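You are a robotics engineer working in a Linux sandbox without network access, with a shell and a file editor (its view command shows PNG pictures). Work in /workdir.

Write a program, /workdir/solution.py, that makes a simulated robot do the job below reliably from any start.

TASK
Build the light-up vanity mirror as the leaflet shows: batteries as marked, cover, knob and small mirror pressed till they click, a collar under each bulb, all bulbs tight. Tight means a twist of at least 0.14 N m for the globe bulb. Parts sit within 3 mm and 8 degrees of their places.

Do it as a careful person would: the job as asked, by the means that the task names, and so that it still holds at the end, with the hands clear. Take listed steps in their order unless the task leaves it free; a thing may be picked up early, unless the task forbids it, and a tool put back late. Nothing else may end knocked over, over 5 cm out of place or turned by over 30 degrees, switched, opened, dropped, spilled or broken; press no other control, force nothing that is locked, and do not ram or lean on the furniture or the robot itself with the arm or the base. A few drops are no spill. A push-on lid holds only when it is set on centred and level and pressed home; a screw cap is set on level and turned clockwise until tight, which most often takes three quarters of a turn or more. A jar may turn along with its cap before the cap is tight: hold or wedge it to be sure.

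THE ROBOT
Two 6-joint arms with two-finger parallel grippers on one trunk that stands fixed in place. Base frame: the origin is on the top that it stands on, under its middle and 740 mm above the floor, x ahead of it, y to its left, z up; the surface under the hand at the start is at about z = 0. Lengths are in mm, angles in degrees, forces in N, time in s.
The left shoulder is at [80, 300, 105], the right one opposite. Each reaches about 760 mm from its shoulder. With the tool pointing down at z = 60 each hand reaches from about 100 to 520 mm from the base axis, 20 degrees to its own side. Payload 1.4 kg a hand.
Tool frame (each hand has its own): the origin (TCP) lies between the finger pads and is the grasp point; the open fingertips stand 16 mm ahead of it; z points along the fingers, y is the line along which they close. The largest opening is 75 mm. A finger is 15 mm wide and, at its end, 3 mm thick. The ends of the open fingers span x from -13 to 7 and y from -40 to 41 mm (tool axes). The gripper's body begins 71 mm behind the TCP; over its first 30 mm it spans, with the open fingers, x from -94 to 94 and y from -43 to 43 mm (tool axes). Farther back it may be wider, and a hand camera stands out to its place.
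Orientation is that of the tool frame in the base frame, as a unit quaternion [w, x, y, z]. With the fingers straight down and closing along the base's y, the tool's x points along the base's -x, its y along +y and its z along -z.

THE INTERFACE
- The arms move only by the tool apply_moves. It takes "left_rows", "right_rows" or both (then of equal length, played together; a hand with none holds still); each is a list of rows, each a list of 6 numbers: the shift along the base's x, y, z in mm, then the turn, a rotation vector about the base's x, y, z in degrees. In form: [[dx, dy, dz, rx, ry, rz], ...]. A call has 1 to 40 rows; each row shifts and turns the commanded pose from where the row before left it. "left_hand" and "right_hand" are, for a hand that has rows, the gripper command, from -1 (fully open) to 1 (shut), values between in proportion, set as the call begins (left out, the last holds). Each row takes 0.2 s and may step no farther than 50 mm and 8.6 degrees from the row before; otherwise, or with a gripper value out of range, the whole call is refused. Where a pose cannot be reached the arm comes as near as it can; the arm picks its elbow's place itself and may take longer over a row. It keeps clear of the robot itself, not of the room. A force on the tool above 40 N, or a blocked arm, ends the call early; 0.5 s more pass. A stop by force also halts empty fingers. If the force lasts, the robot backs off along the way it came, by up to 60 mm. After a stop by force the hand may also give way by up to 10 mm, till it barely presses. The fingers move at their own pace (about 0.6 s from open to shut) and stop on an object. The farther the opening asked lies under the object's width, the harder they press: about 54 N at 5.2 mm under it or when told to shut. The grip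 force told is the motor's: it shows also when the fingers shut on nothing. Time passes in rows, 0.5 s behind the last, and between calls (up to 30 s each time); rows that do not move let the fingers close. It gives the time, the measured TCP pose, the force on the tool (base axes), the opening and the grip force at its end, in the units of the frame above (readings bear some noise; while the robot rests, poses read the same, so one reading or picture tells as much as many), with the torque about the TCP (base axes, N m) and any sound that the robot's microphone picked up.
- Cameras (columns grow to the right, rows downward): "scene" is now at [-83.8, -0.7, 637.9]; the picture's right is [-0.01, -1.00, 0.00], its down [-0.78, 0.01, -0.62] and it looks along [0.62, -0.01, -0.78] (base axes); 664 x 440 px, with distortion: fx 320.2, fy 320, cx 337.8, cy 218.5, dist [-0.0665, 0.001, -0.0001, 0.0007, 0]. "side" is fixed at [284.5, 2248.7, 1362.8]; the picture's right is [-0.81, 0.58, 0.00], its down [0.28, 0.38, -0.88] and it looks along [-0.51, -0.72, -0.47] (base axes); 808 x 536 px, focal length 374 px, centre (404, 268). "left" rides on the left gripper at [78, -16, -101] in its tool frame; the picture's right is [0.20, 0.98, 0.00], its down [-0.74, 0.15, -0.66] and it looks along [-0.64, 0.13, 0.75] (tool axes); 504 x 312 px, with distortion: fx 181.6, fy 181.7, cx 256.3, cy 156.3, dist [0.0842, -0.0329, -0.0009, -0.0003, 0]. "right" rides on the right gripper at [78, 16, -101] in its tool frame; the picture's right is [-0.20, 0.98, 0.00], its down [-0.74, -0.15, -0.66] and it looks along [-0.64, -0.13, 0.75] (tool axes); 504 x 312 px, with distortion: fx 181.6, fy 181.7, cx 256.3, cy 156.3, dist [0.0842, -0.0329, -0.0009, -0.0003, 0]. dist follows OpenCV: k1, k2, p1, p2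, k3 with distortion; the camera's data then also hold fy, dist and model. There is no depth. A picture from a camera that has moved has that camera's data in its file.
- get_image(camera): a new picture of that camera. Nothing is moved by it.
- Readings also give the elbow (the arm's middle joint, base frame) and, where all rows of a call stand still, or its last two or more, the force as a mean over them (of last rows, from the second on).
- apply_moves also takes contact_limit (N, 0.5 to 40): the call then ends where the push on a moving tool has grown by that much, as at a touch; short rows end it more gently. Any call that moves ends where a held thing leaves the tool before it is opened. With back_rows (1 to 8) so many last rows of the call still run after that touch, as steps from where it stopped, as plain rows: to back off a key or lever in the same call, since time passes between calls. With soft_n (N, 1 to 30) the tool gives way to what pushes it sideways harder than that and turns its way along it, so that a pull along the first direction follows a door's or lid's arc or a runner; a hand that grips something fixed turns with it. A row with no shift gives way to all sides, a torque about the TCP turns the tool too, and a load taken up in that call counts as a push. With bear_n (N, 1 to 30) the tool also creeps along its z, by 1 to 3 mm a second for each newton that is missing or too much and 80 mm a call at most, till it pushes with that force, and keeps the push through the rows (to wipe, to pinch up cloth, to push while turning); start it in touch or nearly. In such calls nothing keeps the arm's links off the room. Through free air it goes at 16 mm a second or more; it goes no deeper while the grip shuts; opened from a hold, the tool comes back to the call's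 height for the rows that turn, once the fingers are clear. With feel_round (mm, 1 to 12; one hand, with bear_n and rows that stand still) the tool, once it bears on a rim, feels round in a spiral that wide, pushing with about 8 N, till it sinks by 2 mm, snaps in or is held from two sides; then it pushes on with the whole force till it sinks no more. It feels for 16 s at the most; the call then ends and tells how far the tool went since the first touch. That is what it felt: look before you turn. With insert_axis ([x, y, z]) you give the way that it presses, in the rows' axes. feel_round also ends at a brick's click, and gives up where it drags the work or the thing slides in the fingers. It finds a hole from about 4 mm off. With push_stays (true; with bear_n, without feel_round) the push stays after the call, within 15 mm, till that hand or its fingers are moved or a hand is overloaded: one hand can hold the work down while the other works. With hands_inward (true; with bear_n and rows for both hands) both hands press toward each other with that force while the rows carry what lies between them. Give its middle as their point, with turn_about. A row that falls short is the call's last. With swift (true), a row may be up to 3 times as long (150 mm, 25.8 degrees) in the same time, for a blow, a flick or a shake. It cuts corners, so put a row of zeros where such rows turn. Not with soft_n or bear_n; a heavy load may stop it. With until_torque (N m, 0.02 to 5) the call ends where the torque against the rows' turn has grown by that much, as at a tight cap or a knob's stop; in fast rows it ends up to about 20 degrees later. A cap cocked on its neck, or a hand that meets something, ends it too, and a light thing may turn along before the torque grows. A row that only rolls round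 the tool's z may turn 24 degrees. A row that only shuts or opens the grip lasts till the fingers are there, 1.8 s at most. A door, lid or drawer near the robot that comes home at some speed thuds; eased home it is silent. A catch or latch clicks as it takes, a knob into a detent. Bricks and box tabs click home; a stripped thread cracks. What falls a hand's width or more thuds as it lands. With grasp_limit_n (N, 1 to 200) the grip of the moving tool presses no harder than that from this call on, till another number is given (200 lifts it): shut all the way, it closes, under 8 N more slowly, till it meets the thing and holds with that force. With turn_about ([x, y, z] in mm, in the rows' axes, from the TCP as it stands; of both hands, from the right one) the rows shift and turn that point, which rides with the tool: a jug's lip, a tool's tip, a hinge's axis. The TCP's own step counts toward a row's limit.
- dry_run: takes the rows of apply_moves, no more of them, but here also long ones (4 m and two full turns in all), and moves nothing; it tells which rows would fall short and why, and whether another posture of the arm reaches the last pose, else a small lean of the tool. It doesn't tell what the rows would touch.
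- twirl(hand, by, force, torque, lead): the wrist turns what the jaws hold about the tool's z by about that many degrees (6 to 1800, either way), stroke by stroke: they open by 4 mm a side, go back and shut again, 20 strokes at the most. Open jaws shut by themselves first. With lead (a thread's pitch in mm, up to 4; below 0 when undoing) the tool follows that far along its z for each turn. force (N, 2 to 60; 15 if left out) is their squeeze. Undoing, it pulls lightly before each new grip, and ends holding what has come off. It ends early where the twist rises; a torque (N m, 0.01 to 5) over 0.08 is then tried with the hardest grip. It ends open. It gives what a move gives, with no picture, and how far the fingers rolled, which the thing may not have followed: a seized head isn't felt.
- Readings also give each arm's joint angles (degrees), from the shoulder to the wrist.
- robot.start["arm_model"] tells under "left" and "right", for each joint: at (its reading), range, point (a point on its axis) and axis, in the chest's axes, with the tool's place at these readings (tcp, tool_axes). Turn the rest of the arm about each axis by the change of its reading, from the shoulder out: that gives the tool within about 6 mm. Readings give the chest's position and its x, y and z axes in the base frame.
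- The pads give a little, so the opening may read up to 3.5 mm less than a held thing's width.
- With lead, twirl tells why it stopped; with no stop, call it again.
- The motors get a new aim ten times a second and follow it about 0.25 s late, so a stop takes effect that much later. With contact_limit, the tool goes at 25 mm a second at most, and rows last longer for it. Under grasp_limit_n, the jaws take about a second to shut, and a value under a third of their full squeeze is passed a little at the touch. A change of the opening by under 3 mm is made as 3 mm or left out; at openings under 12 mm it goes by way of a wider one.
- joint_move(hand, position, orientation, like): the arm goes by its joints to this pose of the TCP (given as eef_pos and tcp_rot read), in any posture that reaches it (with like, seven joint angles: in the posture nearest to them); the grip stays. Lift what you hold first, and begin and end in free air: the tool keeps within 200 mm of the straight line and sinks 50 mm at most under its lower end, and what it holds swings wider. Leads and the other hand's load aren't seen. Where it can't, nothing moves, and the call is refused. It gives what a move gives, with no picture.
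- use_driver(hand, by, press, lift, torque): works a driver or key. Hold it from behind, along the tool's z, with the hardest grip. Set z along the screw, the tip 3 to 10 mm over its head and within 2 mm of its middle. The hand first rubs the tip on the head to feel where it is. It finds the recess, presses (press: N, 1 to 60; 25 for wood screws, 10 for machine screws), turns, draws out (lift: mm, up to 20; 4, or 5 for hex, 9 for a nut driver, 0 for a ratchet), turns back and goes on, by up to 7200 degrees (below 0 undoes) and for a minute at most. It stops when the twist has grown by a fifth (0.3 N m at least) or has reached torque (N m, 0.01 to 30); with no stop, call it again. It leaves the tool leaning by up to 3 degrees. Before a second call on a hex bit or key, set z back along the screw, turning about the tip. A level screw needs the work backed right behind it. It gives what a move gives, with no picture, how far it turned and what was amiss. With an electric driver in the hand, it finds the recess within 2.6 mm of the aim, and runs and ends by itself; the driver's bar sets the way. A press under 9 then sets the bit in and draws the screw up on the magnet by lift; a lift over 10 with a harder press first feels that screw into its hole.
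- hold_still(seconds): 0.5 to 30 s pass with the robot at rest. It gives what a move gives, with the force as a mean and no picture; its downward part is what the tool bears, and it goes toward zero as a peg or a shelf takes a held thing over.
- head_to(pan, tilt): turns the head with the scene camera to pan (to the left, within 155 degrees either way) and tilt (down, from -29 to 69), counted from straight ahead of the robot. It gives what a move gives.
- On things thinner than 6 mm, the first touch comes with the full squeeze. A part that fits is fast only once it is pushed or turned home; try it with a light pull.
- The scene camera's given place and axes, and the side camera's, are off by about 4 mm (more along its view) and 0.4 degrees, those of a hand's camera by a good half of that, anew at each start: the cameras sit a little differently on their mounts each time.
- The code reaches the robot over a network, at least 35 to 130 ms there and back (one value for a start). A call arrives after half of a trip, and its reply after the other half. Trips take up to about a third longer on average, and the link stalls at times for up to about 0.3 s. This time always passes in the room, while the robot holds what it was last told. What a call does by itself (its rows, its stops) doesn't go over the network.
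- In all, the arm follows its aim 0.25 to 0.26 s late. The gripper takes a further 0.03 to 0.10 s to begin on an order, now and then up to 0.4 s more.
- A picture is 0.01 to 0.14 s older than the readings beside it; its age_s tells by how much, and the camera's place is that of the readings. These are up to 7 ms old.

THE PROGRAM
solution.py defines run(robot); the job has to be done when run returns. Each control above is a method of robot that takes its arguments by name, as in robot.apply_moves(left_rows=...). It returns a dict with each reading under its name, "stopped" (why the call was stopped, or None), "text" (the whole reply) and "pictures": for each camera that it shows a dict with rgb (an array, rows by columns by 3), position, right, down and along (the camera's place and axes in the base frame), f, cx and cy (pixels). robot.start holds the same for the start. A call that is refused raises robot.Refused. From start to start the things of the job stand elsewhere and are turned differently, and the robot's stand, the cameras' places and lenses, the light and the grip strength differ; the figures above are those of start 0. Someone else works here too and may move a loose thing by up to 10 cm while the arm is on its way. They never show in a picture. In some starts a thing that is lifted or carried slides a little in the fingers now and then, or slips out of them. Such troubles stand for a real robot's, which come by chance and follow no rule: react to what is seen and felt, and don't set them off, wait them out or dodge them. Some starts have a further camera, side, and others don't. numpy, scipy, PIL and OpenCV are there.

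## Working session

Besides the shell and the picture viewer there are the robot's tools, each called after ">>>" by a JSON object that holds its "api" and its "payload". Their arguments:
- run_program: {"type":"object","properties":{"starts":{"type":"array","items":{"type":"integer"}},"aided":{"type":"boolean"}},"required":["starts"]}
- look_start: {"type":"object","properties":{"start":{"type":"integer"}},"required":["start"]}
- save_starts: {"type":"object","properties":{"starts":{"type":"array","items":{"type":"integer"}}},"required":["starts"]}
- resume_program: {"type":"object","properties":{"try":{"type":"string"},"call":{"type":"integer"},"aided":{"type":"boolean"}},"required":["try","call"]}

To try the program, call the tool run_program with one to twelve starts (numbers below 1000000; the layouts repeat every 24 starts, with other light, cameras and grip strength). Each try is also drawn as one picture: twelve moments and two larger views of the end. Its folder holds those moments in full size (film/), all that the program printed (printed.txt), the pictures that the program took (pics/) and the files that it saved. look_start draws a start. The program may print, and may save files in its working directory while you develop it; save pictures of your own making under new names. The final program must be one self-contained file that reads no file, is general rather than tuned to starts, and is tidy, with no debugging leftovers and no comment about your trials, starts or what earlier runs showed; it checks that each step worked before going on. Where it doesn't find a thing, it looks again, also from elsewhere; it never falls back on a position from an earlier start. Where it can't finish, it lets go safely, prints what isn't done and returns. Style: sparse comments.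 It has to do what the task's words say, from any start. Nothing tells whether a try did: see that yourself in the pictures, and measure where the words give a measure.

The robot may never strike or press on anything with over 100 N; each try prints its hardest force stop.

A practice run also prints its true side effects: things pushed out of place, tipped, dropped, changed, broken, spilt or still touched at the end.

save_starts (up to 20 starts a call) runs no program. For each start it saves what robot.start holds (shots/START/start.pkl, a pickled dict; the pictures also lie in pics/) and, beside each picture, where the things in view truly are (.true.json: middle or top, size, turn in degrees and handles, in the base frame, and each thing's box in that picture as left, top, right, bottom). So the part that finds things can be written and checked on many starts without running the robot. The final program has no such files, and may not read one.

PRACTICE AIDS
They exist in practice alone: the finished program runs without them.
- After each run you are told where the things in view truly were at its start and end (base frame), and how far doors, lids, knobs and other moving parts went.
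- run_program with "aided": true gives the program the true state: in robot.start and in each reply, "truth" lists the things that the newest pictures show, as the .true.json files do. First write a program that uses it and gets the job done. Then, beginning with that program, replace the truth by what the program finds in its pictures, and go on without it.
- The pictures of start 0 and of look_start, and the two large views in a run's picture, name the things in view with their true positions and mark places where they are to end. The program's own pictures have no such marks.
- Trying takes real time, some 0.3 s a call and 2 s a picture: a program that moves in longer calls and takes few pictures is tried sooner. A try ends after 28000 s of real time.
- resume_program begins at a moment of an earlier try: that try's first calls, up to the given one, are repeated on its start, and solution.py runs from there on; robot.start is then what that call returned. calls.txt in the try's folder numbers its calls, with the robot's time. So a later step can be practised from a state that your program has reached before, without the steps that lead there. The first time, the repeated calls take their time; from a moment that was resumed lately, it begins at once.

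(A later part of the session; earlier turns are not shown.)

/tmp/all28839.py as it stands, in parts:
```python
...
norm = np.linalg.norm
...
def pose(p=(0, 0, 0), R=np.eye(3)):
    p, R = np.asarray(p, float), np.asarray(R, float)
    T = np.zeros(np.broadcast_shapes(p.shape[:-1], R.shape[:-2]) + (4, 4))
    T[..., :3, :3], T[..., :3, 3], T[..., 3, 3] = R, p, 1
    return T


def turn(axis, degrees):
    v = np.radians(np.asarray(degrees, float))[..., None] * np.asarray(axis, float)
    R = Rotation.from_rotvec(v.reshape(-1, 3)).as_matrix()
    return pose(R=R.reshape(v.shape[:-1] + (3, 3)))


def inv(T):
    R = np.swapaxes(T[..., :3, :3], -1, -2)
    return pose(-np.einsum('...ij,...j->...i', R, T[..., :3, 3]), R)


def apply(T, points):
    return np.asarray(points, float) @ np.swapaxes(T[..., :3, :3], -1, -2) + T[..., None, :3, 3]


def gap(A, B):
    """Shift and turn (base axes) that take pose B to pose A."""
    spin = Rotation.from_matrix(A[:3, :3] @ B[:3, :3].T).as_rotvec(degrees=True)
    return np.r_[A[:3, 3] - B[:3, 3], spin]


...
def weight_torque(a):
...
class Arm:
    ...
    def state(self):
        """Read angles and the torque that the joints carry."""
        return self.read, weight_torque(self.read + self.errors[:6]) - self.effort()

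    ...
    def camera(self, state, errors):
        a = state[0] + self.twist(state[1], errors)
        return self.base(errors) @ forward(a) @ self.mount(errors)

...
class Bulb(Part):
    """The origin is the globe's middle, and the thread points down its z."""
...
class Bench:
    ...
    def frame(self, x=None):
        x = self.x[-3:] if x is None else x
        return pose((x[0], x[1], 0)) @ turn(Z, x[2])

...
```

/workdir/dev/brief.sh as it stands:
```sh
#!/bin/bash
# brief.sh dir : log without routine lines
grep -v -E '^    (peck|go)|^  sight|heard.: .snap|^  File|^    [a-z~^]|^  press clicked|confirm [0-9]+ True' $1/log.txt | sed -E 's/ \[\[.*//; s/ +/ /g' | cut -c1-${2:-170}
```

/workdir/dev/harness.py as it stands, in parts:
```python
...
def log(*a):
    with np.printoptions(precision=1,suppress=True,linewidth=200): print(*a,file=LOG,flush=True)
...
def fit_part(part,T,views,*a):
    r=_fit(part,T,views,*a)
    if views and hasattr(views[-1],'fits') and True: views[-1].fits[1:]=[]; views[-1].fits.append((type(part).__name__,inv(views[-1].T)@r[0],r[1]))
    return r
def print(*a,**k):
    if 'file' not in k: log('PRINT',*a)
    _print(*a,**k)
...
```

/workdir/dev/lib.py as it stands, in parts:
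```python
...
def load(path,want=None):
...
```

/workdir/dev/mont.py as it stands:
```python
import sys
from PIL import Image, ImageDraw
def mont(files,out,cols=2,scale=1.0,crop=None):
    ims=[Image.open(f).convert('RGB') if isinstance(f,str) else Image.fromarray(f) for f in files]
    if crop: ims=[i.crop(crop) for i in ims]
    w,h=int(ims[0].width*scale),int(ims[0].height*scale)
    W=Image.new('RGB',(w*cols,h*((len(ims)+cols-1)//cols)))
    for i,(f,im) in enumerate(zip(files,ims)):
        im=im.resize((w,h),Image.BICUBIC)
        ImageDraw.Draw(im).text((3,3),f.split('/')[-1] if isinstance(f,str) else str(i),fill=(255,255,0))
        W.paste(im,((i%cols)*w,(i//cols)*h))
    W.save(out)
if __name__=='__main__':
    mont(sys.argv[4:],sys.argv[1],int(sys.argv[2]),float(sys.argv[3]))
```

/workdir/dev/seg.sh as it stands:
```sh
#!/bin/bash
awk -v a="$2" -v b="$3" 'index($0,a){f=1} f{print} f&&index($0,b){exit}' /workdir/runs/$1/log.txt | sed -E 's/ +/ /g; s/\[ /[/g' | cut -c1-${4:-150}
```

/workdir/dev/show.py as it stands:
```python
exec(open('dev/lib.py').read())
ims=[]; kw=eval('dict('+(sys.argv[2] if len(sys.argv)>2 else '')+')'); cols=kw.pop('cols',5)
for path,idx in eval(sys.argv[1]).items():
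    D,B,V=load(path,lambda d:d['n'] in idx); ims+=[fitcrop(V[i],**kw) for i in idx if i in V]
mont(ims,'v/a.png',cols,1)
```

View /workdir/runs/030_start23/film.png

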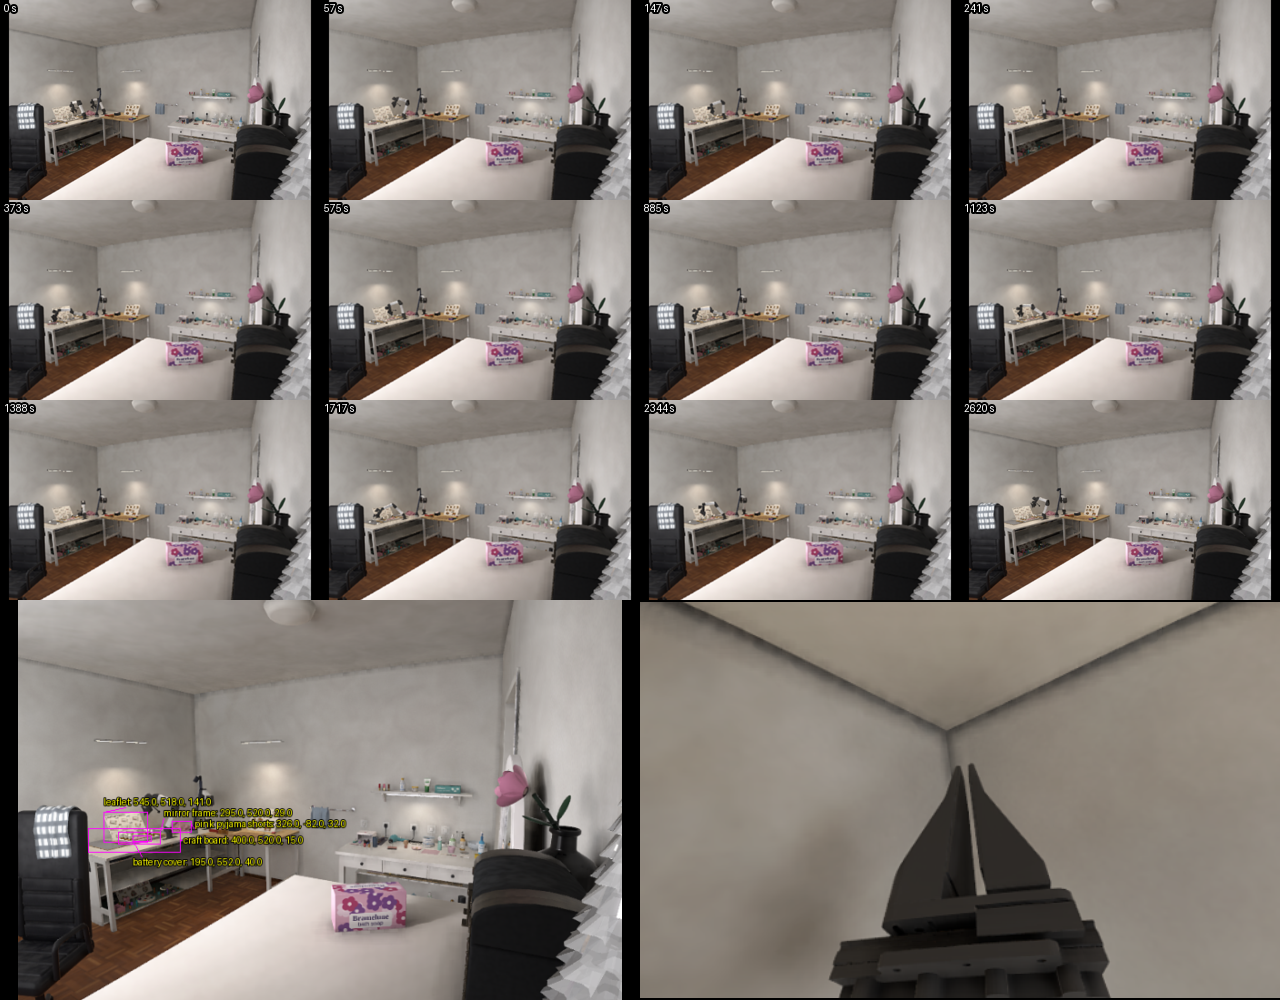

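```bash
cd /workdir && ls runs/030_start23 | head -40; ls runs/030_start23/film; tail -8 runs/030_start23/calls.txt | cut -c1-250; grep -c right runs/030_start23/calls.txt; grep right runs/030_start23/calls.txt | tail -3 | cut -c1-300; cat runs/030_start18/calls.txt | cut -c1-120 | tail -14;  dev/brief.sh runs/030_start13 150 | grep -v -E '^ (spot|weigh|shut)'
```

```text
1020.state
1119.state
137.state
191.state
272.state
299.state
340.state
364.state
388.state
417.state
441.state
492.state
556.state
658.state
72.state
732.state
806.state
99.state
calls.txt
film
film.png
hover.pkl
log.pkl
log.txt
pics
printed.txt
solution.py
start.pkl
00_0s.png
01_57s.png
02_147s.png
03_241s.png
04_373s.png
05_575s.png
06_885s.png
07_1123s.png
08_1388s.png
09_1717s.png
10_2344s.png
11_2620s.png
1232 2609.4 s apply_moves
1233 2610.4 s apply_moves
1234 2613.1 s apply_moves
1235 2614.1 s apply_moves
1236 2616.3 s apply_moves
1237 2617.1 s joint_move
1238 2617.9 s joint_move
1239 2620.3 s apply_moves
0
14 42.5 s apply_moves
15 42.5 s get_image
16 50.3 s apply_moves
17 50.4 s get_image
18 53.6 s apply_moves
19 53.6 s get_image
20 58.6 s apply_moves
21 64.8 s apply_moves
22 64.8 s get_image
23 72.1 s apply_moves
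24 72.2 s get_image
25 73.7 s joint_move
26 74.5 s joint_move
27 81.2 s apply_moves
SCAN 820 call 60 bul82(-8,190,29) bul80(57,-187,41) kno78(-64,-327,19) col78(75,-318,17) col77(11,-327,20) bat72(26,-439,14) col72(-132,-290,18) bat70
== seat 0 battery call 60 clock 157.1 frame [ 350.9 -228. 0.2]
PLAN battery right cost 15 spread 34 tilts 0 0 [-134.9 -377.6 17.2 -77.9 0.3] -> [-100. -28. 37.] 0s call 60
MB 402
== seat 1 battery call 90 clock 206.3 frame [ 350.7 -228.1 0.2]
PLAN battery right cost 20 spread 34 tilts 3 14 [-131.8 -447.6 13.4 106.1 8.7] -> [-100. 32. 37.] 0s call 90
PRINT trying again: out of reach
 resync right [ 0. 0. 0.4 -0. -0. -0. ] lead [-0.1 0.4 -0.1 0.2 0.5 -0.2] 0.8s
PLAN battery right cost 25 spread 34 tilts 15 14 [ 26.8 -438.9 15.2 -5. 0.6] -> [-100. 32. 37.] 0s call 99
== seat 2 battery call 139 clock 277.5 frame [ 350.6 -227.9 0.2]
PLAN battery right cost 30 spread 34 tilts 3 20 [-131.8 -446.5 15.2 97.4 17.6] -> [-100. 92. 37.] 0s call 139
== seat 3 cover call 165 clock 315.6 frame [ 350.5 -228.1 0.1]
PLAN cover left cost 29 spread 50 tilts 22 20 [ 57.2 373.7 25.6 3.4 2. ] -> [-100. 32. 40.] 0s call 165
== seat 4 knob call 211 clock 379.9 frame [ 350.7 -226.9 0.2]
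PLAN knob right cost 5 spread 46 tilts 1 0 [ -63.4 -328.3 18.9 -0.2 1.4] -> [-100. -115. 39.] 0s call 211
 resync right [-0.3 -0.2 -0.5 0.2 -0. -0. ] lead [ 0.1 -0.3 -0.1 0.4 -0.6 0.5] 0.8s
== seat 5 small mirror call 243 clock 424.6 frame [ 350.5 -227.7 0.3]
PLAN small mirror right cost 24 spread 75 tilts 21 20 [ 97.8 -443.1 15.2 -0. 1.5] -> [-22. -62. 40.] 0s call 243
PRINT trying again: out of reach
 resync right [-0. 0. 0. 0. 0.2 0.5] lead [-0.2 1. -0.5 0.2 0.3 0.4] 0.8s
PLAN small mirror right cost 38 spread 75 tilts 23 38 [ 97.7 -442.1 15.9 0.2 16.8] -> [-22. -62. 40.] 1s call 252
== seat 6 collar call 280 clock 479.5 frame [ 350.9 -227.2 0.3]
PLAN collar right cost 10 spread 64 tilts 0 0 [-132.2 -291. 18.5 -0.2 0.5] -> [ 97. 138. 39.] 1s call 280
MB 402
== seat 7 collar call 305 clock 516.5 frame [ 351.5 -226.1 0.3]
PLAN collar right cost 9 spread 64 tilts 2 0 [ 10.2 -328.8 19.9 0.2 1.8] -> [ 97. -138. 39.] 0s call 305
PRINT trying again: the collar is gone
SCAN 112 call 323 col79(-84,-342,18) bul75(-10,-241,57) col67(75,-318,18) bul40(136,-266,28)
PLAN collar right cost 7 spread 64 tilts 1 0 [ -83.5 -342.4 17.5 -0.1 1.1] -> [ 97. -138. 39.] 0s call 323
 resync right [-0.1 0.3 -0.4 0.1 0.1 -0.1] lead [ 0.2 0.8 -0.6 0.6 -0.5 -0.4] 2.8s
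== seat 8 collar call 347 clock 578.8 frame [ 351.4 -227.8 0.2]
PLAN collar right cost 9 spread 64 tilts 10 10 [ 74.8 -317.2 18.5 0.6 1. ] -> [ 26. 138. 39.] 1s call 347
== seat 9 collar call 371 clock 614.1 frame [ 350.7 -227.6 0.4]
PLAN collar right cost 9 spread 64 tilts 13 0 [-149. 320.8 16.4 -2.9 12.9] -> [ 26. -138. 39.] 0s call 371
== seat 10 collar call 395 clock 647.1 frame [ 350.7 -227.5 0.4]
PLAN collar left cost 8 spread 64 tilts 12 10 [ -9.1 317.7 17.5 1.2 2.3] -> [-45. 138. 39.] 0s call 395
== seat 11 collar call 420 clock 682.9 frame [ 350.3 -226.4 0.4]
RELAY collar left cost 8 spread 64 tilts 13 0 [ 66.8 451. 15. -4.6 13.1] -> [-219.1 139.7 9. ] 1s call 420
PLAN collar right cost 5 spread 64 tilts 0 0 [-219.1 139.7 9. -0.4 0. ] -> [ -45. -138. 39.] 0s call 438
== seat 12 bulb call 468 clock 757.3 frame [ 350.1 -226.3 0.6]
PLAN bulb right cost 18 spread 60 tilts 25 25 [ -10.4 -240.8 57.4 -0.6 0.1] -> [ 97. 138. 78.] 1s call 468
 screw True 1150 idle 0.03 4 7 7 6 4 4 23 28 31 true [97, 138, 66] y64 t0
MB 402
== seat 13 bulb call 545 clock 931.5 frame [ 351.1 -226.3 0.3]
RELAY bulb left cost 44 spread 60 tilts 14 0 [143.6 303.3 28.9 -73.1 73.5] -> [-39.7 378.7 28. ] 14s call 545
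 resync left [ 0.1 -0.2 0.4 0.3 -0.2 0.2] lead [-0.2 -0.1 0.1 0.1 0.1 -0.1] 0.7s
PLAN bulb right cost 38 spread 60 tilts 23 50 [ -39.7 378.8 28. -103.6 73.5] -> [ 97. -138. 78.] 19s call 564
 resync right [ 0.2 -0.3 0.3 1. 0. -0. ] lead [ 0. -0.4 -0.6 0.8 0.3 -0.1] 0.8s
 screw True 1150 idle 0.02 6 5 2 -3 5 3 24 41 38 true [97, -139, 66] y17 t0
== seat 14 bulb call 644 clock 1176.2 frame [ 351.8 -226.5 0.3]
RELAY bulb left cost 30 spread 60 tilts 1 0 [-206.7 260.1 20.4 -72.8 75.1] -> [-80.4 339.1 28. ] 19s call 644
 resync left [ 0.4 -0.3 -0.6 0.4 -0.3 -0.2] lead [ 0.4 -0. 0.1 0.1 -0.4 0. ] 0.8s
PLAN bulb left cost 27 spread 60 tilts 33 40 [-80.4 339.1 28. 59.7 73.5] -> [ 26. 138. 78.] 0s call 663
 resync right [-0.1 -0.2 0.4 0.1 0.1 -0.2] lead [-0.2 -0.1 0.1 0.3 0.5 -0.5] 0.7s
 screw True 1150 idle 0.04 10 5 5 6 6 3 32 38 36 true [27, 138, 66] y-112 t0
== seat 15 bulb call 740 clock 1401.5 frame [ 350.9 -228. 0.1]
RELAY bulb right cost 41 spread 49 tilts 1 0 [ -9. 189.8 36.3 -28.8 73.2] -> [-259.7 -359.9 20. ] 6s call 740
 resync right [ 0.1 0.1 -0.3 0.5 0. 0.1] lead [ 0.1 0.8 -1. 0.9 -0.1 0.1] 6.6s
PLAN bulb right cost 27 spread 60 tilts 33 40 [-260.1 -359.8 20. 179.9 73.5] -> [ 26. -138. 78.] 0s call 758
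 screw True 1150 idle 0.02 8 4 12 6 10 3 26 39 37 true [26, -138, 66] y63 t0
== seat 16 bulb call 832 clock 1609.9 frame [ 351.1 -227.7 0.1]
PLAN bulb right cost 42 spread 50 tilts 27 50 [ 136.5 -265. 28.1 -104.5 73.6] -> [-45. 138. 78.] 8s call 832
 resync right [ 0.1 0. -0.7 0.6 -0.1 0. ] lead [ 0. 0.2 -0.5 0.5 -0.1 -0. ] 8.9s
PRINT trying again: the bulb lies otherwise
 resync left [ 0.2 -0.3 0.4 0.6 0.2 -0.2] lead [-0.2 -0. 0.1 0. 0.5 -0.3] 1.0s
RELAY bulb right cost 41 spread 60 tilts 13 13 [ 136.1 -264.9 28.8 -122.1 72.7] -> [-220.2 -400.1 20. ] 9s call 841
PLAN bulb right cost 30 spread 60 tilts 23 50 [-220.2 -400.1 20. 93.7 73.5] -> [-45. 138. 78.] 0s call 859
 screw True 1150 idle 0.05 9 11 8 10 11 7 28 39 45 true [-45, 138, 66] y-40 t0
== seat 17 bulb call 933 clock 1838.6 frame [ 350.4 -227.2 0.1]
SCAN 959 call 966 bul66(57,-186,42)
PRINT trying again: no bulb was in sight
RELAY bulb right cost 35 spread 60 tilts 12 14 [ 57.2 -186.5 42. 88.4 48. ] -> [-260.6 -360.5 20. ] 7s call 971
PLAN bulb right cost 27 spread 60 tilts 33 40 [-260.5 -360.3 20. 179.8 73.5] -> [ -45. -138. 78.] 0s call 989
 screw True 1150 idle 0.02 6 10 6 11 2 5 25 36 35 true [-45, -138, 66] y137 t0
PRINT the mirror is built
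 resync left [ 0.2 -0.4 -0.2 -0.2 -0.3 -0.3] lead [-0.2 0.1 -0.3 0.2 -0.1 -0.2] 0.7s
 resync right [-0. 0.1 -0.7 0.6 0. -0. ] lead [-0.1 0.5 -0.6 0.6 0.1 0. ] 0.8s
END call 1068 clock 2146.7 real 2506 cpu 144 MB 402
```

View /workdir/runs/030_start13/film.png

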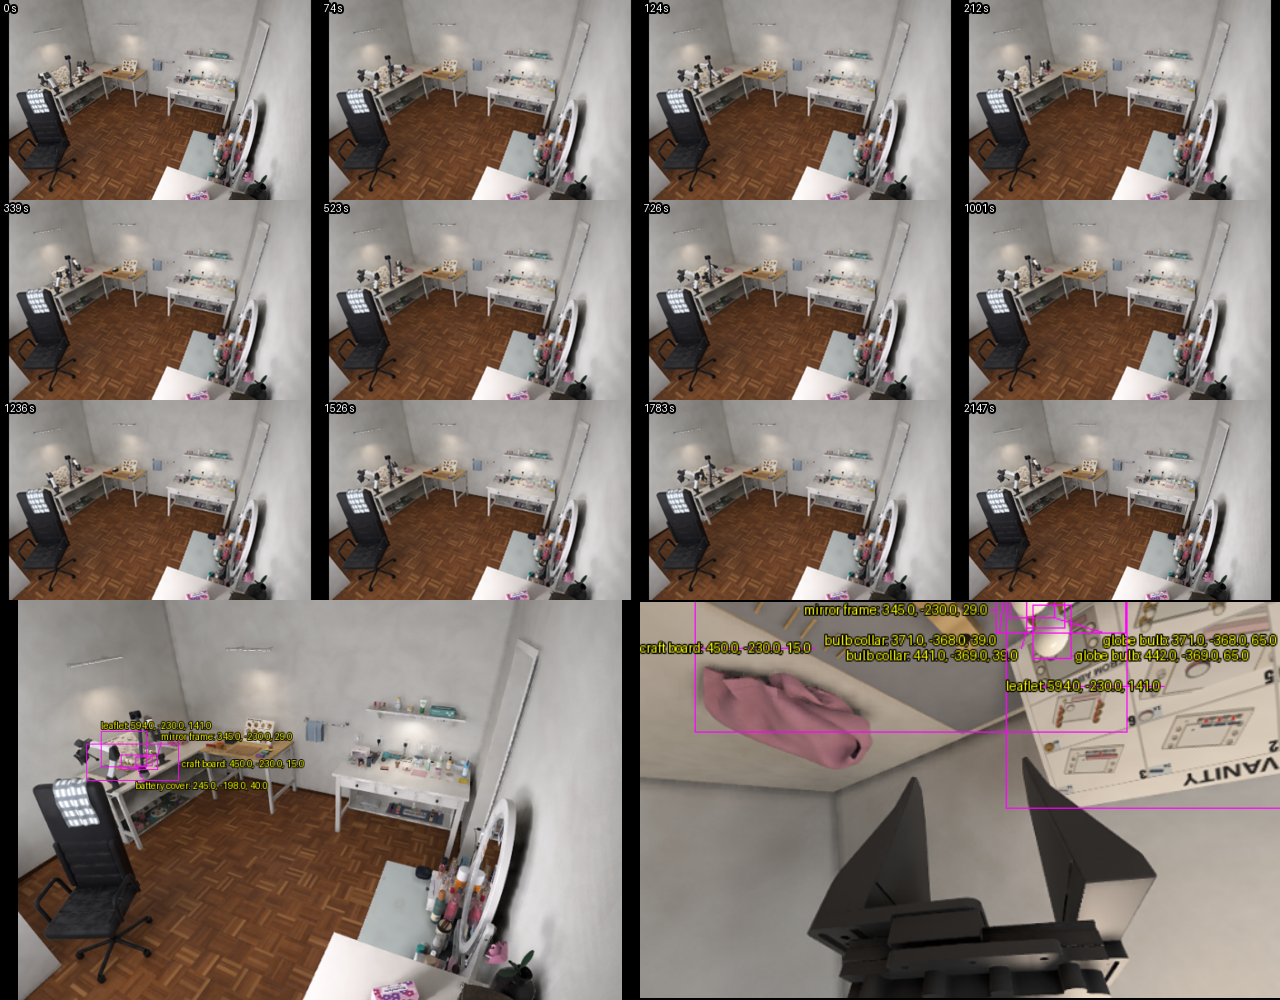

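```bash
cd /workdir && dev/seg.sh 030_start23 "== seat 15" "the mirror is built" | grep -E 'spot|RELAY|PLAN|PRINT|DRAG|SCAN' | cut -c1-130; dev/seg.sh 030_start23 "== seat 3" "== seat 4" | cut -c1-140
```

```text
PRINT trying again: no bulb could be taken
 spot 814 0.56 [179.6 280.7 27.3] t67 true [177, 269, 25] y50 t74
DRAG bulb left [171.1 272.4 32.4 -132.1 66.9] [-103.4 37.6 0. ] call 814
PRINT trying again: no bulb could be taken
SCAN 149 call 838 bul55(97,383,27) bul39(179,269,29)
RELAY bulb left cost 61 spread 49 tilts 47 15 [97.1 382.6 28. -19.9 73.1] -> [39. -341.4 28. ] 15s call 838
 spot 842 0.54 [108. 399.5 26.5] t74 true [85, 385, 25] y165 t74
PRINT trying again: the bulb lies otherwise
RELAY bulb left cost 70 spread 49 tilts 40 26 [98.4 391.6 30.2 -62. 73.5] -> [-1.7 -401. 28. ] 15s call 848
 spot 852 0.79 [86.2 385.6 24.4] t74 true [85, 385, 25] y165 t74
PRINT trying again: the bulb lies otherwise
 spot 860 0.53 [180.6 272.1 24.9] t75 true [181, 272, 25] y21 t74
PRINT trying again: the bulb lies otherwise
SCAN 857 call 889 bul53(97,394,29) bul49(177,265,29) bul37(-170,375,21)
PLAN bulb left cost 73 spread 60 tilts 44 30 [177.1 265.4 28.8 -109.3 73. ] -> [26. -138. 78.] 16s call 889
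 spot 894 0.66 [182.4 279.4 26.3] t74 true [181, 272, 25] y21 t74
 spot 896 0.32 [191.4 279.9 22.5] t73 true [181, 272, 25] y21 t74
PRINT trying again: the bulb is gone
SCAN 95 call 908 bul80(97,382,28) bul70(178,261,28)
PLAN bulb left cost 22 spread 60 tilts 31 30 [177.6 260.6 37.6 -176.4 50.1] -> [26. -138. 78.] 0s call 908
 spot 912 0.71 [182.2 275. 24.6] t73 true [181, 272, 25] y21 t74
PRINT trying again: the bulb lies otherwise
RELAY bulb left cost 64 spread 49 tilts 33 26 [178.3 263.3 28.3 -176.2 73.3] -> [-0.9 -401.2 28. ] 6s call 918
 spot 922 0.38 [183.6 277.3 24.6] t74 true [181, 272, 25] y21 t74
PRINT trying again: the bulb lies otherwise
RELAY bulb left cost 50 spread 60 tilts 32 28 [-170.4 374.9 20.9 109.9 74.1] -> [-0.9 -401.2 28. ] 11s call 928
 spot 932 0.79 [-164.4 365. 16.8] t74 true [-163, 356, 17] y-73 t74
 spot 934 0.53 [-163.7 363.4 15.3] t75 true [-163, 356, 17] y-73 t74
PLAN bulb left cost 27 spread 60 tilts 33 40 [-0.9 -401.2 28. -76.9 73.5] -> [26. -138. 78.] 16s call 946
 spot 950 0.76 [11. -388.3 24.7] t73 true [10, -388, 25] y61 t74
 spot 952 0.86 [11.1 -388.5 24.8] t73 true [10, -388, 25] y61 t74
RELAY bulb left cost 103 spread 49 tilts 47 15 [96.4 383.1 28. -14.7 73. ] -> [-1.3 -400.6 28. ] 12s call 1020
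 spot 1024 0.38 [111.3 415. 23.2] t73 true [85, 385, 25] y165 t74
PRINT trying again: the bulb is gone
SCAN 102 call 1035 bul83(177,264,31) bul71(101,385,24)
RELAY bulb left cost 69 spread 49 tilts 46 15 [101. 385.1 28. -16.5 74.3] -> [-20.9 -340.4 28. ] 7s call 1035
 spot 1039 0.42 [97.3 422.4 21.8] t63 true [85, 385, 25] y165 t74
PRINT trying again: the bulb lies otherwise
PLAN bulb left cost 70 spread 60 tilts 45 30 [176.6 263.9 30.7 -110.2 74. ] -> [-45. 138. 78.] 13s call 1044
 spot 1048 0.66 [182.3 276.6 25.9] t74 true [181, 272, 25] y22 t74
 spot 1050 0.39 [182.2 275.1 23.6] t74 true [181, 272, 25] y22 t74
RELAY bulb left cost 67 spread 49 tilts 53 14 [103.6 412.2 31.3 -27.7 63.2] -> [39.3 -341. 28. ] 8s call 1119
 spot 1123 0.56 [105.1 392.4 23.6] t73 true [84, 385, 25] y165 t74
PRINT trying again: the bulb lies otherwise
 spot 1131 0.79 [85.8 385.6 22.7] t67 true [84, 385, 25] y165 t74
PRINT trying again: the bulb lies otherwise
RELAY bulb left cost 54 spread 49 tilts 38 0 [96.9 381.4 30.2 -34.1 67.1] -> [58.8 -401.1 28. ] 7s call 1135
 spot 1139 0.77 [86.3 385.2 24.1] t73 true [84, 385, 25] y165 t74
 spot 1141 0.77 [85. 390.7 25. ] t74 true [84, 385, 25] y165 t74
PLAN bulb left cost 36 spread 50 tilts 31 45 [58.8 -401.1 28. 165.6 73.5] -> [-45. -138. 78.] 8s call 1159
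 spot 1163 0.79 [68.8 -386.4 24.2] t72 true [68, -386, 25] y-10 t74
 spot 1165 0.82 [68.9 -386.2 24.4] t73 true [68, -386, 25] y-10 t74
PRINT the mirror is built
== seat 3 cover call 191 clock 366.0 frame [280. 514.9 -0. ]
PLAN cover left cost 61 spread 50 tilts 39 38 [-45.5 409.4 20. 91. 2.9] -> [-100. 32. 40.] 0s call 191
 spot 195 0.62 [-48.7 417. 20.7] t1 true [-45, 406, 18] y-89 t0
 spot 197 0.64 [-48.8 417.8 20.9] t2 true [-45, 406, 18] y-89 t0
 shut 29.7 z 34.0 [-0.5 -0.6 -1.6]
 weigh 202 [3.2 -0. -0.2 -0. 0.8 1.9] 0.71 29.0
 call 203 apply_moves {'stopped in row 7 (left hand)': 'the held thing left the tool; the commanded pose is now the measured one'}
PRINT trying again: the left arm was stopped: stopped in row 7 (left hand): the held thing left the tool; the commanded pose is now the meas
 resync right [-0.1 -0.4 -0.5 -0.3 -0.4 -0.2] lead [0. 0. 0.1 -0.5 -0.2 -0.1] 0.9s
SCAN 112 call 214 col84(21,315,19) cov83(-20,349,28) bul71(96,382,28)
PLAN cover left cost 52 spread 50 tilts 38 45 [-19.8 349.1 28.5 97.6 6.7] -> [-100. 32. 40.] 0s call 214
 spot 218 0.61 [-18.9 336.6 30.4] t11 true [-20, 348, 29] y-82 t7
 spot 220 0.64 [-21.1 358.7 27. ] t7 true [-20, 348, 29] y-82 t7
PRINT trying again: the cover lies otherwise
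PLAN cover left cost 64 spread 50 tilts 23 30 [-21.1 358.9 27. 97.6 6.8] -> [-100. 32. 40.] 0s call 226
 spot 230 0.69 [-22.8 363.8 27.8] t6 true [-20, 348, 29] y-82 t7
 spot 232 0.70 [-21.8 364.3 26.8] t7 true [-20, 348, 29] y-82 t7
 shut 30.0 z 43.9 [-0.2 -0.1 -1.8]
 weigh 237 [-3. 0.6 -7. 0.2 -0.2 -0.3] 0.62 29.0
 sight 239 [-100.7 28.3 72.1] lean 0.8 true [-100, 20, 75] y-90 t2 | 68/117 0.67
 sight 241 [-97.8 29.6 63.6] lean 0.7 true [-98, 22, 65] y-90 t2 | 62/110 0.71
 peck 2 [-100. 32. 53.] -> [-100. 37.3 48.7 90.3 1.4] [-0.1, -2.2, 3.0]
 go [-98. 37.2 51.5 89.3 1.2] [1.1, -1.4, 10.0]
 sight 245 [-98.8 36.7 53. ] lean 2.5 true [-98, 30, 54] y-90 t1 | 55/105 0.81
 peck 2 [-100. 31.5 53. ] -> [-98.9 37.4 48.3 90.2 1.6] [-2.3, -0.8, 2.6]
 go [-98.2 37.5 49.9 89.5 0.6] [1.1, -1.7, 10.7]
 sight 250 [-99.1 37.7 51.5] lean 2.0 true [-98, 30, 54] y-90 t1 | 56/105 0.65
 peck 2 [-100. 33. 53.] -> [-100.3 36.5 47.5 90.4 1.5] [-2.4, -0.3, 0.5]
 go [-101.1 37.7 40.8 90.2 0.5] [2.0, 1.9, 0.6]
 sight 255 [-100.4 38. 42.6] lean 2.4 true [-100, 31, 46] y-90 t1 | 51/107 0.62
 sight 256 [-100.3 38.2 42.7] lean 2.3 true [-100, 31, 46] y-90 t1 | 47/106 0.74
 confirm 261 True 0.88 [-0.3 0.8 -1.3] 1.2 true [-100, 32, 42] y-90 t0
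 call 269 apply_moves {'heard': 'snap'}
 press clicked 4 tips
== seat 4 knob call 272 clock 482.8 frame [281.5 514.3 -0.2]
```

```bash
cd /workdir && python dev/show.py "{'30/23':[842,852,896,922,1024,1039,1123,1131]}" "scale=1.0,full=True,cols=3"
```

```text
(no output)
```

View /workdir/v/a.png

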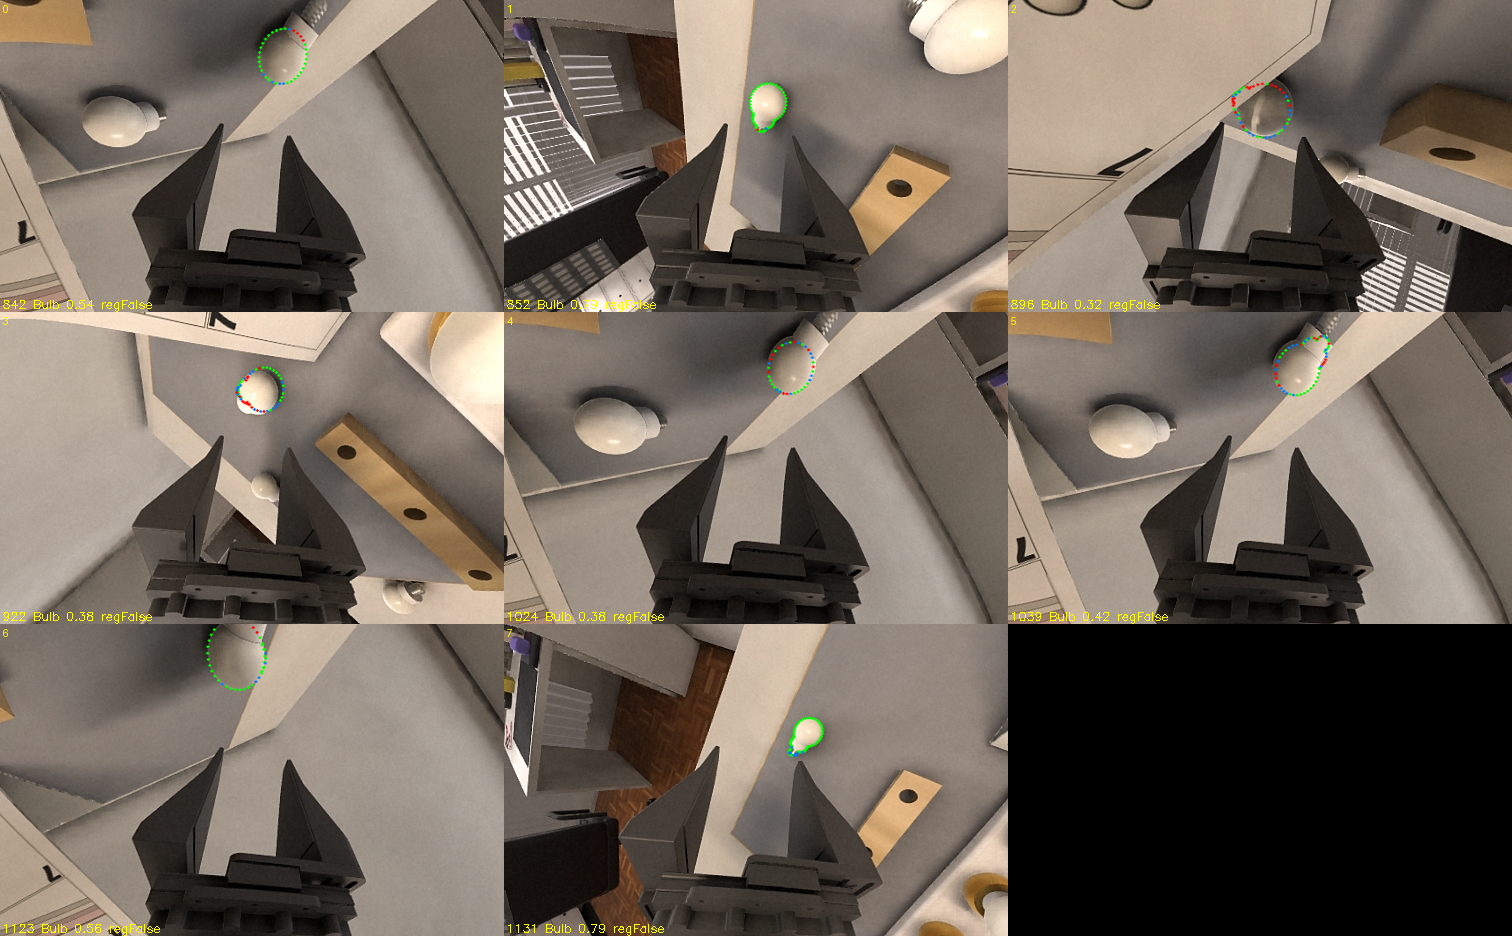

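```bash
cd /workdir && cat dev/b6.py; cat > dev/b8.py <<'EOF'
exec(open('dev/lib.py').read())
idx=[814,842,852,860,894,896,912,922,932,934,1024,1039,1048,1050,1123,1131,1139,1141]
D,B,V=load('30/23',lambda d:d['n'] in idx)
for n in idx:
    v=V[n]; p=Bulb(v.T@v.fits[0][1])
    c=[t for t in v.truth if t['name']=='globe bulb']
    if not c: continue
    W=v.frame@inv(B.F)
    t=min(c,key=lambda t:norm(apply(W,[t['centre']])[0]-p.T[:3,3]))
    T=W@pose(t['centre'])@turn(Z,t['yaw'])@turn(Y,t['tilt'])@pose(13*Z)
    best=(None,-1)
    for dz in (-12,-6,0,6,12):
      for dy in (-10,0,10):
        S,sh=fit_part(p,pose((0,dy,dz))@T,[v],T,(20,20,20,4,4,4),(6,4,3,2,2))
        if sh>best[1]: best=S,sh
    print(n,'a3 %.0f'%v.state[0][2],'reg',v.local is not None,'cam z %.0f'%v.T[2,3],'dist %.0f'%norm(v.T[:3,3]-T[:3,3]),'logged',gap(p.T,T)[:3],'%.2f'%v.fits[0][2],'free',gap(best[0],T)[:3],'%.2f'%best[1])
EOF
python dev/b8.py
```

```text
exec(open('dev/lib.py').read())
import re
for path in sys.argv[1:]:
    p='runs/%03d_start%s'%(int(path.split('/')[0]),path.split('/')[1])
    ns={int(m[0]):m for m in re.findall(r'spot (\d+) ([\d.]+) \[.*\] t(\d+) true \[(.*)\] y(-?\d+) t(\d+)',open(p+'/log.txt').read())}
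    D,B,V=load(path,lambda d:d['n'] in ns and d['fits'] and d['fits'][0][0]=='Bulb'); out=[]
    for n,v in V.items():
        m=ns[n]; T=v.T@v.fits[0][1]; part=Bulb(T); B.parts=[part]; B.x[-3:]=(*v.frame[:2,3],heading(v.frame[:3,0]))
        tr=np.array(eval(m[3])); e=lambda T:norm(centre(part,inv(v.frame)@T)-tr); e0=e(T); t=time.time()
        try: B.spot(part,v); s=''
        except Trouble as x: s=str(x)[-9:]
        if e0>4 or e(part.T)>4 or part.score<.5 or s: out.append('%d %.0f>%.0f s%.2f t%.0f %s'%(n,e0,e(part.T),part.score,angle(part.T[:3,2],Z),s))
    print(path,len(V),' | '.join(out),'%.1fs'%(time.time()-t))
814 a3 -63 reg False cam z 218 dist 192 logged [-13.93  -6.3    3.82] 0.56 free [  1.58   9.88 -15.64] 0.30
842 a3 -52 reg False cam z 119 dist 169 logged [25.44  3.47  1.65] 0.54 free [  4.66  14.03 -13.96] 0.45
852 a3 -32 reg False cam z 196 dist 224 logged [25.36 -5.85 -0.6 ] 0.79 free [ -7.51  13.88 -35.09] 0.36
860 a3 -14 reg False cam z 218 dist 203 logged [-13.92 -16.9   -0.27] 0.53 free [  5.76   5.34 -15.44] 0.26
894 a3 -47 reg False cam z 137 dist 179 logged [-14.39  -8.95   1.21] 0.66 free [  0.56  19.63 -20.58] 0.30
896 a3 -33 reg False cam z 77 dist 152 logged [-11.51  -3.64  -2.28] 0.32 free [-2.48  1.75 -3.71] 0.29
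912 a3 -42 reg False cam z 224 dist 227 logged [-14.2  -13.37  -0.27] 0.71 free [  1.82  32.69 -45.33] 0.33
922 a3 -56 reg False cam z 188 dist 213 logged [-16.94  -8.86  -0.48] 0.38 free [  0.25 -12.01   4.17] 0.30
932 a3 -63 reg False cam z 133 dist 141 logged [-9.04 32.76 -0.14] 0.79 free [ -1.26  21.27 -25.84] 0.38
934 a3 -51 reg False cam z 103 dist 120 logged [-7.87 31.43 -1.84] 0.53 free [ -1.14  19.08 -23.71] 0.37
1024 a3 -62 reg False cam z 119 dist 169 logged [29.25 18.38 -1.57] 0.38 free [ 1.02 14.03  8.51] 0.36
1039 a3 -71 reg False cam z 123 dist 169 logged [30.02 24.21 -0.87] 0.42 free [ 3.71 19.69  4.64] 0.33
1048 a3 -43 reg False cam z 140 dist 185 logged [-14.4  -11.9    0.92] 0.66 free [ 0.57 -8.59 13.23] 0.26
1050 a3 -33 reg False cam z 83 dist 156 logged [-14.5  -13.4   -1.31] 0.39 free [-3.26 -2.82 -0.33] 0.30
1123 a3 -35 reg False cam z 117 dist 148 logged [26.61 -6.28 -1.24] 0.56 free [ -1.64 -13.04  13.39] 0.28
1131 a3 -28 reg False cam z 298 dist 288 logged [25.15 -6.68 -0.81] 0.79 free [  1.48   1.85 -31.38] 0.46
1139 a3 -32 reg False cam z 212 dist 231 logged [26.28 -6.41 -0.6 ] 0.77 free [ -4.33  11.29 -33.78] 0.42
1141 a3 -44 reg False cam z 154 dist 176 logged [25.16 -0.84  0.03] 0.77 free [ -3.95  13.29 -24.95] 0.45
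```

```bash
cd /workdir && cat > dev/b8.py <<'EOF'
exec(open('dev/lib.py').read())
idx=[842,852,860,894,896,912,922,932,934,1024,1039,1048,1050,1123,1131,1139,1141]
D,B,V=load('30/23',lambda d:d['n'] in idx)
G=[pose(c)@turn(Z,h)@turn(Y,74)@pose(13*Z) for c,h in (((85,385.5,25),-15),((181,272.5,25),-110),((-163,356.5,17),107))]
for n in idx:
    v=V[n]; p=Bulb(v.T@v.fits[0][1])
    T=min((v.frame@g for g in G),key=lambda T:norm((T-p.T)[:3,3]))
    best=(None,-1)
    for dz in (-12,-6,0,6,12):
      for dy in (-10,0,10):
        S,sh=fit_part(p,pose((0,dy,dz))@T,[v],T,(20,20,20,4,4,4),(6,4,3,2,2))
        if sh>best[1]: best=S,sh
    print(n,'a3 %.0f'%v.state[0][2],'reg',v.local is not None,'cam z %.0f'%v.T[2,3],'dist %.0f'%norm(v.T[:3,3]-T[:3,3]),'logged',gap(p.T,T)[:3],'%.2f'%v.fits[0][2],'free',gap(best[0],T)[:3],'%.2f'%best[1], v.state[1][1:4]-weight_torque(v.state[0])[1:4])
EOF
python dev/b8.py
```

```text
842 a3 -52 reg False cam z 119 dist 175 logged [1.26 9.3  1.65] 0.54 free [0.69 8.27 2.39] 0.85 [-0.64  0.65 -0.13]
852 a3 -32 reg False cam z 196 dist 212 logged [ 1.18 -0.02 -0.6 ] 0.79 free [ 1.21 -0.1  -0.6 ] 0.79 [-0.95 -0.16  0.05]
860 a3 -14 reg False cam z 218 dist 196 logged [ 1.92 -1.08 -0.27] 0.53 free [ 1.94 -1.09 -0.33] 0.84 [-1.38  0.87  0.04]
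894 a3 -47 reg False cam z 137 dist 163 logged [1.49 6.83 1.21] 0.66 free [1.14 5.77 2.14] 0.68 [-0.52 -0.46 -0.04]
896 a3 -33 reg False cam z 77 dist 134 logged [ 4.37 12.15 -2.28] 0.32 free [ 1.85  1.28 -1.08] 0.43 [-1.31 -0.17 -0.  ]
912 a3 -42 reg False cam z 224 dist 219 logged [ 1.68  2.41 -0.27] 0.71 free [ 1.55  2.4  -0.27] 0.81 [ 1.56 -0.31  0.01]
922 a3 -56 reg False cam z 188 dist 200 logged [-1.05  6.91 -0.48] 0.38 free [ 0.51 10.26  4.58] 0.77 [-0.61 -0.75  0.01]
932 a3 -63 reg False cam z 133 dist 158 logged [-1.65  8.39 -0.14] 0.79 free [-1.52  7.5   0.66] 0.77 [-0.38 -0.75 -0.04]
934 a3 -51 reg False cam z 103 dist 139 logged [-0.48  7.05 -1.84] 0.53 free [-0.08  3.16  0.08] 0.76 [ 1.11  0.27 -0.08]
1024 a3 -62 reg False cam z 119 dist 173 logged [ 5.08 24.27 -1.57] 0.38 free [-2.23 13.59  3.31] 0.73 [ 0.22  0.65 -0.12]
1039 a3 -71 reg False cam z 123 dist 174 logged [ 5.86 30.08 -0.87] 0.42 free [-1.   16.78  4.74] 0.77 [-0.45 -0.74 -0.04]
1048 a3 -43 reg False cam z 140 dist 169 logged [1.39 4.1  0.92] 0.66 free [1.01 3.08 1.81] 0.66 [-1.29  0.09  0.04]
1050 a3 -33 reg False cam z 83 dist 137 logged [ 1.3   2.6  -1.31] 0.39 free [ 1.13  1.04 -0.94] 0.50 [-1.66 -0.64  0.01]
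1123 a3 -35 reg False cam z 117 dist 160 logged [ 1.45 -0.43 -1.24] 0.56 free [ 1.65 -0.25 -1.48] 0.58 [-1.47  0.64  0.02]
1131 a3 -28 reg False cam z 298 dist 286 logged [-0.02 -0.82 -0.81] 0.79 free [ 0.3   0.19 -3.91] 0.85 [-1.3   0.48  0.02]
1139 a3 -32 reg False cam z 212 dist 221 logged [ 1.12 -0.54 -0.6 ] 0.77 free [ 0.99 -0.26 -0.97] 0.81 [-1.51  0.64  0.01]
1141 a3 -44 reg False cam z 154 dist 161 logged [-0.01  5.02  0.03] 0.77 free [0.24 4.73 0.49] 0.79 [-1.14  0.05 -0.07]
```

```bash
cd /workdir && cat > dev/f2.py <<'EOF'
exec(open('dev/lib.py').read())
rows=[]
for path in sorted(glob.glob('runs/0[23][089]_start*')):
    if not os.path.exists(path+'/log.pkl'): continue
    try: D,B,V=load(path,lambda d:False)
    except Exception as e: print(path,e); continue
    if 'x' not in D or len(D['x'])!=len(B.x): continue
    for d in D['views']:
        if d['local'] is None or d['quality'][0]<45 or d.get('frame') is None: continue
        a=B.arms[d['h']=='right']; C=a.camera(d['state'],a.errors); T=d['frame']@d['local']
        g=gap(T,C); R=turn(Z,-d['state'][0][0])[:3,:3]
        rows.append((path[5:],d['n'],d['state'][0][2],*(R@g[:3]),*(R@g[3:]),d['quality'][0],d['state'][0][1],d['state'][0][3]))
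A=np.array([r[2:] for r in rows])
for lo in range(-70,60,10):
    m=(A[:,0]>=lo)&(A[:,0]<lo+10)
    if m.any(): print(lo,m.sum(),np.median(A[m,1:7],0),A[m,1:7].std(0))
for r in rows:
    if r[2]<-42: print(r[0],r[1],np.array(r[2:]).round(1))
EOF
python dev/f2.py | head -70
```

```text
Traceback (most recent call last):
  File "/workdir/dev/f2.py", line 12, in <module>
    rows.append((path[5:],d['n'],d['state'][0][2],*(R@g[:3]),*(R@g[3:]),d['quality'][0],d['state'][0][1],d['state'][0][3]))
                          ~^^^^^
KeyError: 'n'
```

```bash
cd /workdir && sed -i "s#runs/0\[23\]\[089\]_start\*#runs/0[23][089]_start*#; s#if not os.path.exists(path+'/log.pkl'): continue#if not os.path.exists(path+'/log.pkl') or path<'runs/028': continue#" dev/f2.py && python dev/f2.py | head -70
```

```text
-70 1 [ 0.64 -1.54 -0.45  0.06  0.12 -0.19] [0. 0. 0. 0. 0. 0.]
-60 9 [-0.69 -2.16 -0.01  0.08  0.09 -0.04] [2.75 2.92 0.67 0.09 0.18 0.32]
-50 34 [ 0.84  0.02 -0.61 -0.01 -0.03  0.2 ] [1.96 2.28 0.64 0.1  0.11 0.42]
-40 49 [ 0.45  0.3  -0.3  -0.   -0.03  0.1 ] [2.17 2.35 0.55 0.08 0.12 0.32]
-30 73 [ 0.18 -0.02 -0.09  0.02 -0.04  0.04] [1.62 2.07 0.48 0.06 0.09 0.36]
-20 101 [-0.16 -0.05 -0.02  0.04 -0.04  0.08] [52.55 24.88  0.43  0.07  0.12  0.3 ]
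-10 150 [ 0.13 -0.05 -0.01 -0.01 -0.04 -0.02] [1.56 1.41 0.5  0.07 0.12 0.27]
0 161 [ 0.09 -0.08 -0.08  0.   -0.03  0.03] [1.82 1.93 0.43 0.08 0.09 0.54]
10 159 [ 0.09  0.01 -0.17 -0.   -0.03  0.02] [65.6  78.81  0.46  0.1   0.12  0.36]
20 146 [ 0.24  0.05 -0.05  0.01  0.    0.02] [1.79 1.14 0.39 0.08 0.09 0.34]
30 97 [ 0.29 -0.1  -0.15  0.06 -0.02  0.05] [1.77 1.89 0.42 0.09 0.1  0.37]
40 105 [ 0.25  0.05 -0.15  0.01 -0.01  0.06] [1.11 1.11 0.32 0.11 0.1  0.21]
50 25 [ 0.37  0.18 -0.2  -0.    0.01  0.19] [1.47 1.16 0.4  0.08 0.11 0.38]
028_start13 10 [-45.2   0.3   2.7  -0.5   0.   -0.1   0.2 197.   25.6  81.3]
028_start13 399 [-54.7   0.1   0.5   0.2   0.1  -0.    0.   48.   54.2  72.8]
028_start17 19 [-49.    3.8  -0.4  -1.    0.1   0.2   1.1 188.   43.3  68. ]
028_start17 27 [-56.9   3.   -2.2   0.2   0.1   0.1   0.8 146.   35.3  64.9]
028_start21 27 [-45.   -0.1   0.6  -0.1  -0.   -0.3   0.4 148.   40.5  80.2]
028_start21 644 [-49.5  -0.2  -0.7   0.5  -0.   -0.1  -0.2 171.   35.6  84.4]
028_start8 103 [-45.5  -3.2  -0.8   0.9   0.1  -0.1  -0.1 106.   44.7  76.6]
028_start8 355 [-46.    0.3   1.6   0.1  -0.    0.    0.3  74.   51.   82.3]
028_start8 357 [-42.1   0.9   1.4  -0.1   0.   -0.    0.2  67.   49.9  79.1]
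028_start9 30 [-60.8   0.6  -1.5  -0.5   0.1   0.1  -0.2 149.   33.6  82.8]
028_start9 74 [-51.   -0.1  -2.8  -0.   -0.    0.1  -0.2  64.   50.3  77.4]
028_start9 76 [-59.9  -1.3  -3.   -0.4  -0.    0.1  -0.2  63.   56.8  82.9]
028_start9 106 [-51.4  -0.2  -3.5  -0.    0.1  -0.   -0.2  64.   51.3  64.5]
028_start9 108 [-47.1  -0.5  -2.5   0.    0.1  -0.1   0.1  50.   51.2  60.9]
028_start9 230 [-57.2  -1.3  -1.6   0.    0.1   0.1  -0.  127.   54.5  80.4]
028_start9 232 [-57.7  -0.7  -2.3   0.1   0.1   0.2  -0.  113.   56.3  79. ]
028_start9 238 [-49.3   0.3  -3.3   0.4   0.    0.1  -0.  105.   53.8  73.6]
029_start17 19 [-49.3   2.8   0.   -0.9   0.1   0.2   1.  186.   43.4  68.4]
029_start17 27 [-48.2   1.8  -0.6  -0.6  -0.1   0.    0.7 172.   47.   40.6]
029_start3 329 [-43.7   1.4  -1.1  -0.8  -0.1  -0.2  -0.1  47.   46.7  81.6]
029_start3 338 [-43.6   0.9  -1.4  -1.4  -0.   -0.1  -0.2  61.   45.9  81.4]
029_start32 20 [-58.   -6.6   6.6  -0.6   0.1  -0.5   0.1 151.   37.   81.6]
029_start32 22 [-44.1   4.1   0.    0.2   0.1   0.    0.9 146.   21.9  81.9]
029_start32 282 [-42.7   0.1   1.3   0.2   0.    0.    0.4  91.   49.   79.5]
030_start13 10 [-45.   -0.2   1.7  -1.2  -0.   -0.2   0.  199.   25.7  81.3]
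030_start13 47 [-48.6  -0.9  -3.4  -1.9   0.2  -0.   -0.4  79.   42.3  77.2]
030_start13 179 [-44.2   1.5   0.2  -0.1  -0.1  -0.   -0.5  58.   47.2  69.9]
030_start13 202 [-48.6   0.1   0.2  -0.3  -0.   -0.1  -0.4  92.   48.   73. ]
030_start13 409 [-46.8   0.9  -0.6  -0.9  -0.1  -0.    0.1  75.   47.7  80.1]
030_start13 420 [-45.9   0.4   0.3  -0.6  -0.   -0.   -0.1  96.   47.   79.9]
030_start23 39 [-46.6  -5.5  -4.6  -0.8   0.1  -0.   -0.3 147.   34.3  44.7]
030_start23 43 [-47.3   0.8  -3.8   0.4  -0.    0.1   0.6 158.   59.6  13. ]
030_start23 364 [-43.1  -3.2  -0.3  -1.3   0.   -0.1  -0.1 100.   45.7  84.5]
030_start23 610 [-48.4   1.7   2.8  -1.1  -0.    0.1   0.4  60.   48.6  80.1]
030_start23 620 [-48.6   1.8   2.3  -1.    0.1   0.1   0.5  52.   48.8  80.4]
030_start23 625 [-44.4   2.6   3.3  -0.9  -0.1   0.1   0.6  60.   46.8  77.9]
030_start23 630 [-42.3   2.3   3.8  -0.6  -0.2   0.    0.6  56.   45.8  76.6]
030_start23 640 [-46.3   1.    1.7  -1.   -0.    0.1   0.5  54.   48.   78.6]
030_start23 645 [-42.6   1.7   2.9  -1.   -0.2  -0.    0.5  55.   46.4  76.6]
030_start23 908 [-56.9  -5.4  -1.   -2.    0.3   0.1  -0.4  73.   56.9  80.9]
```

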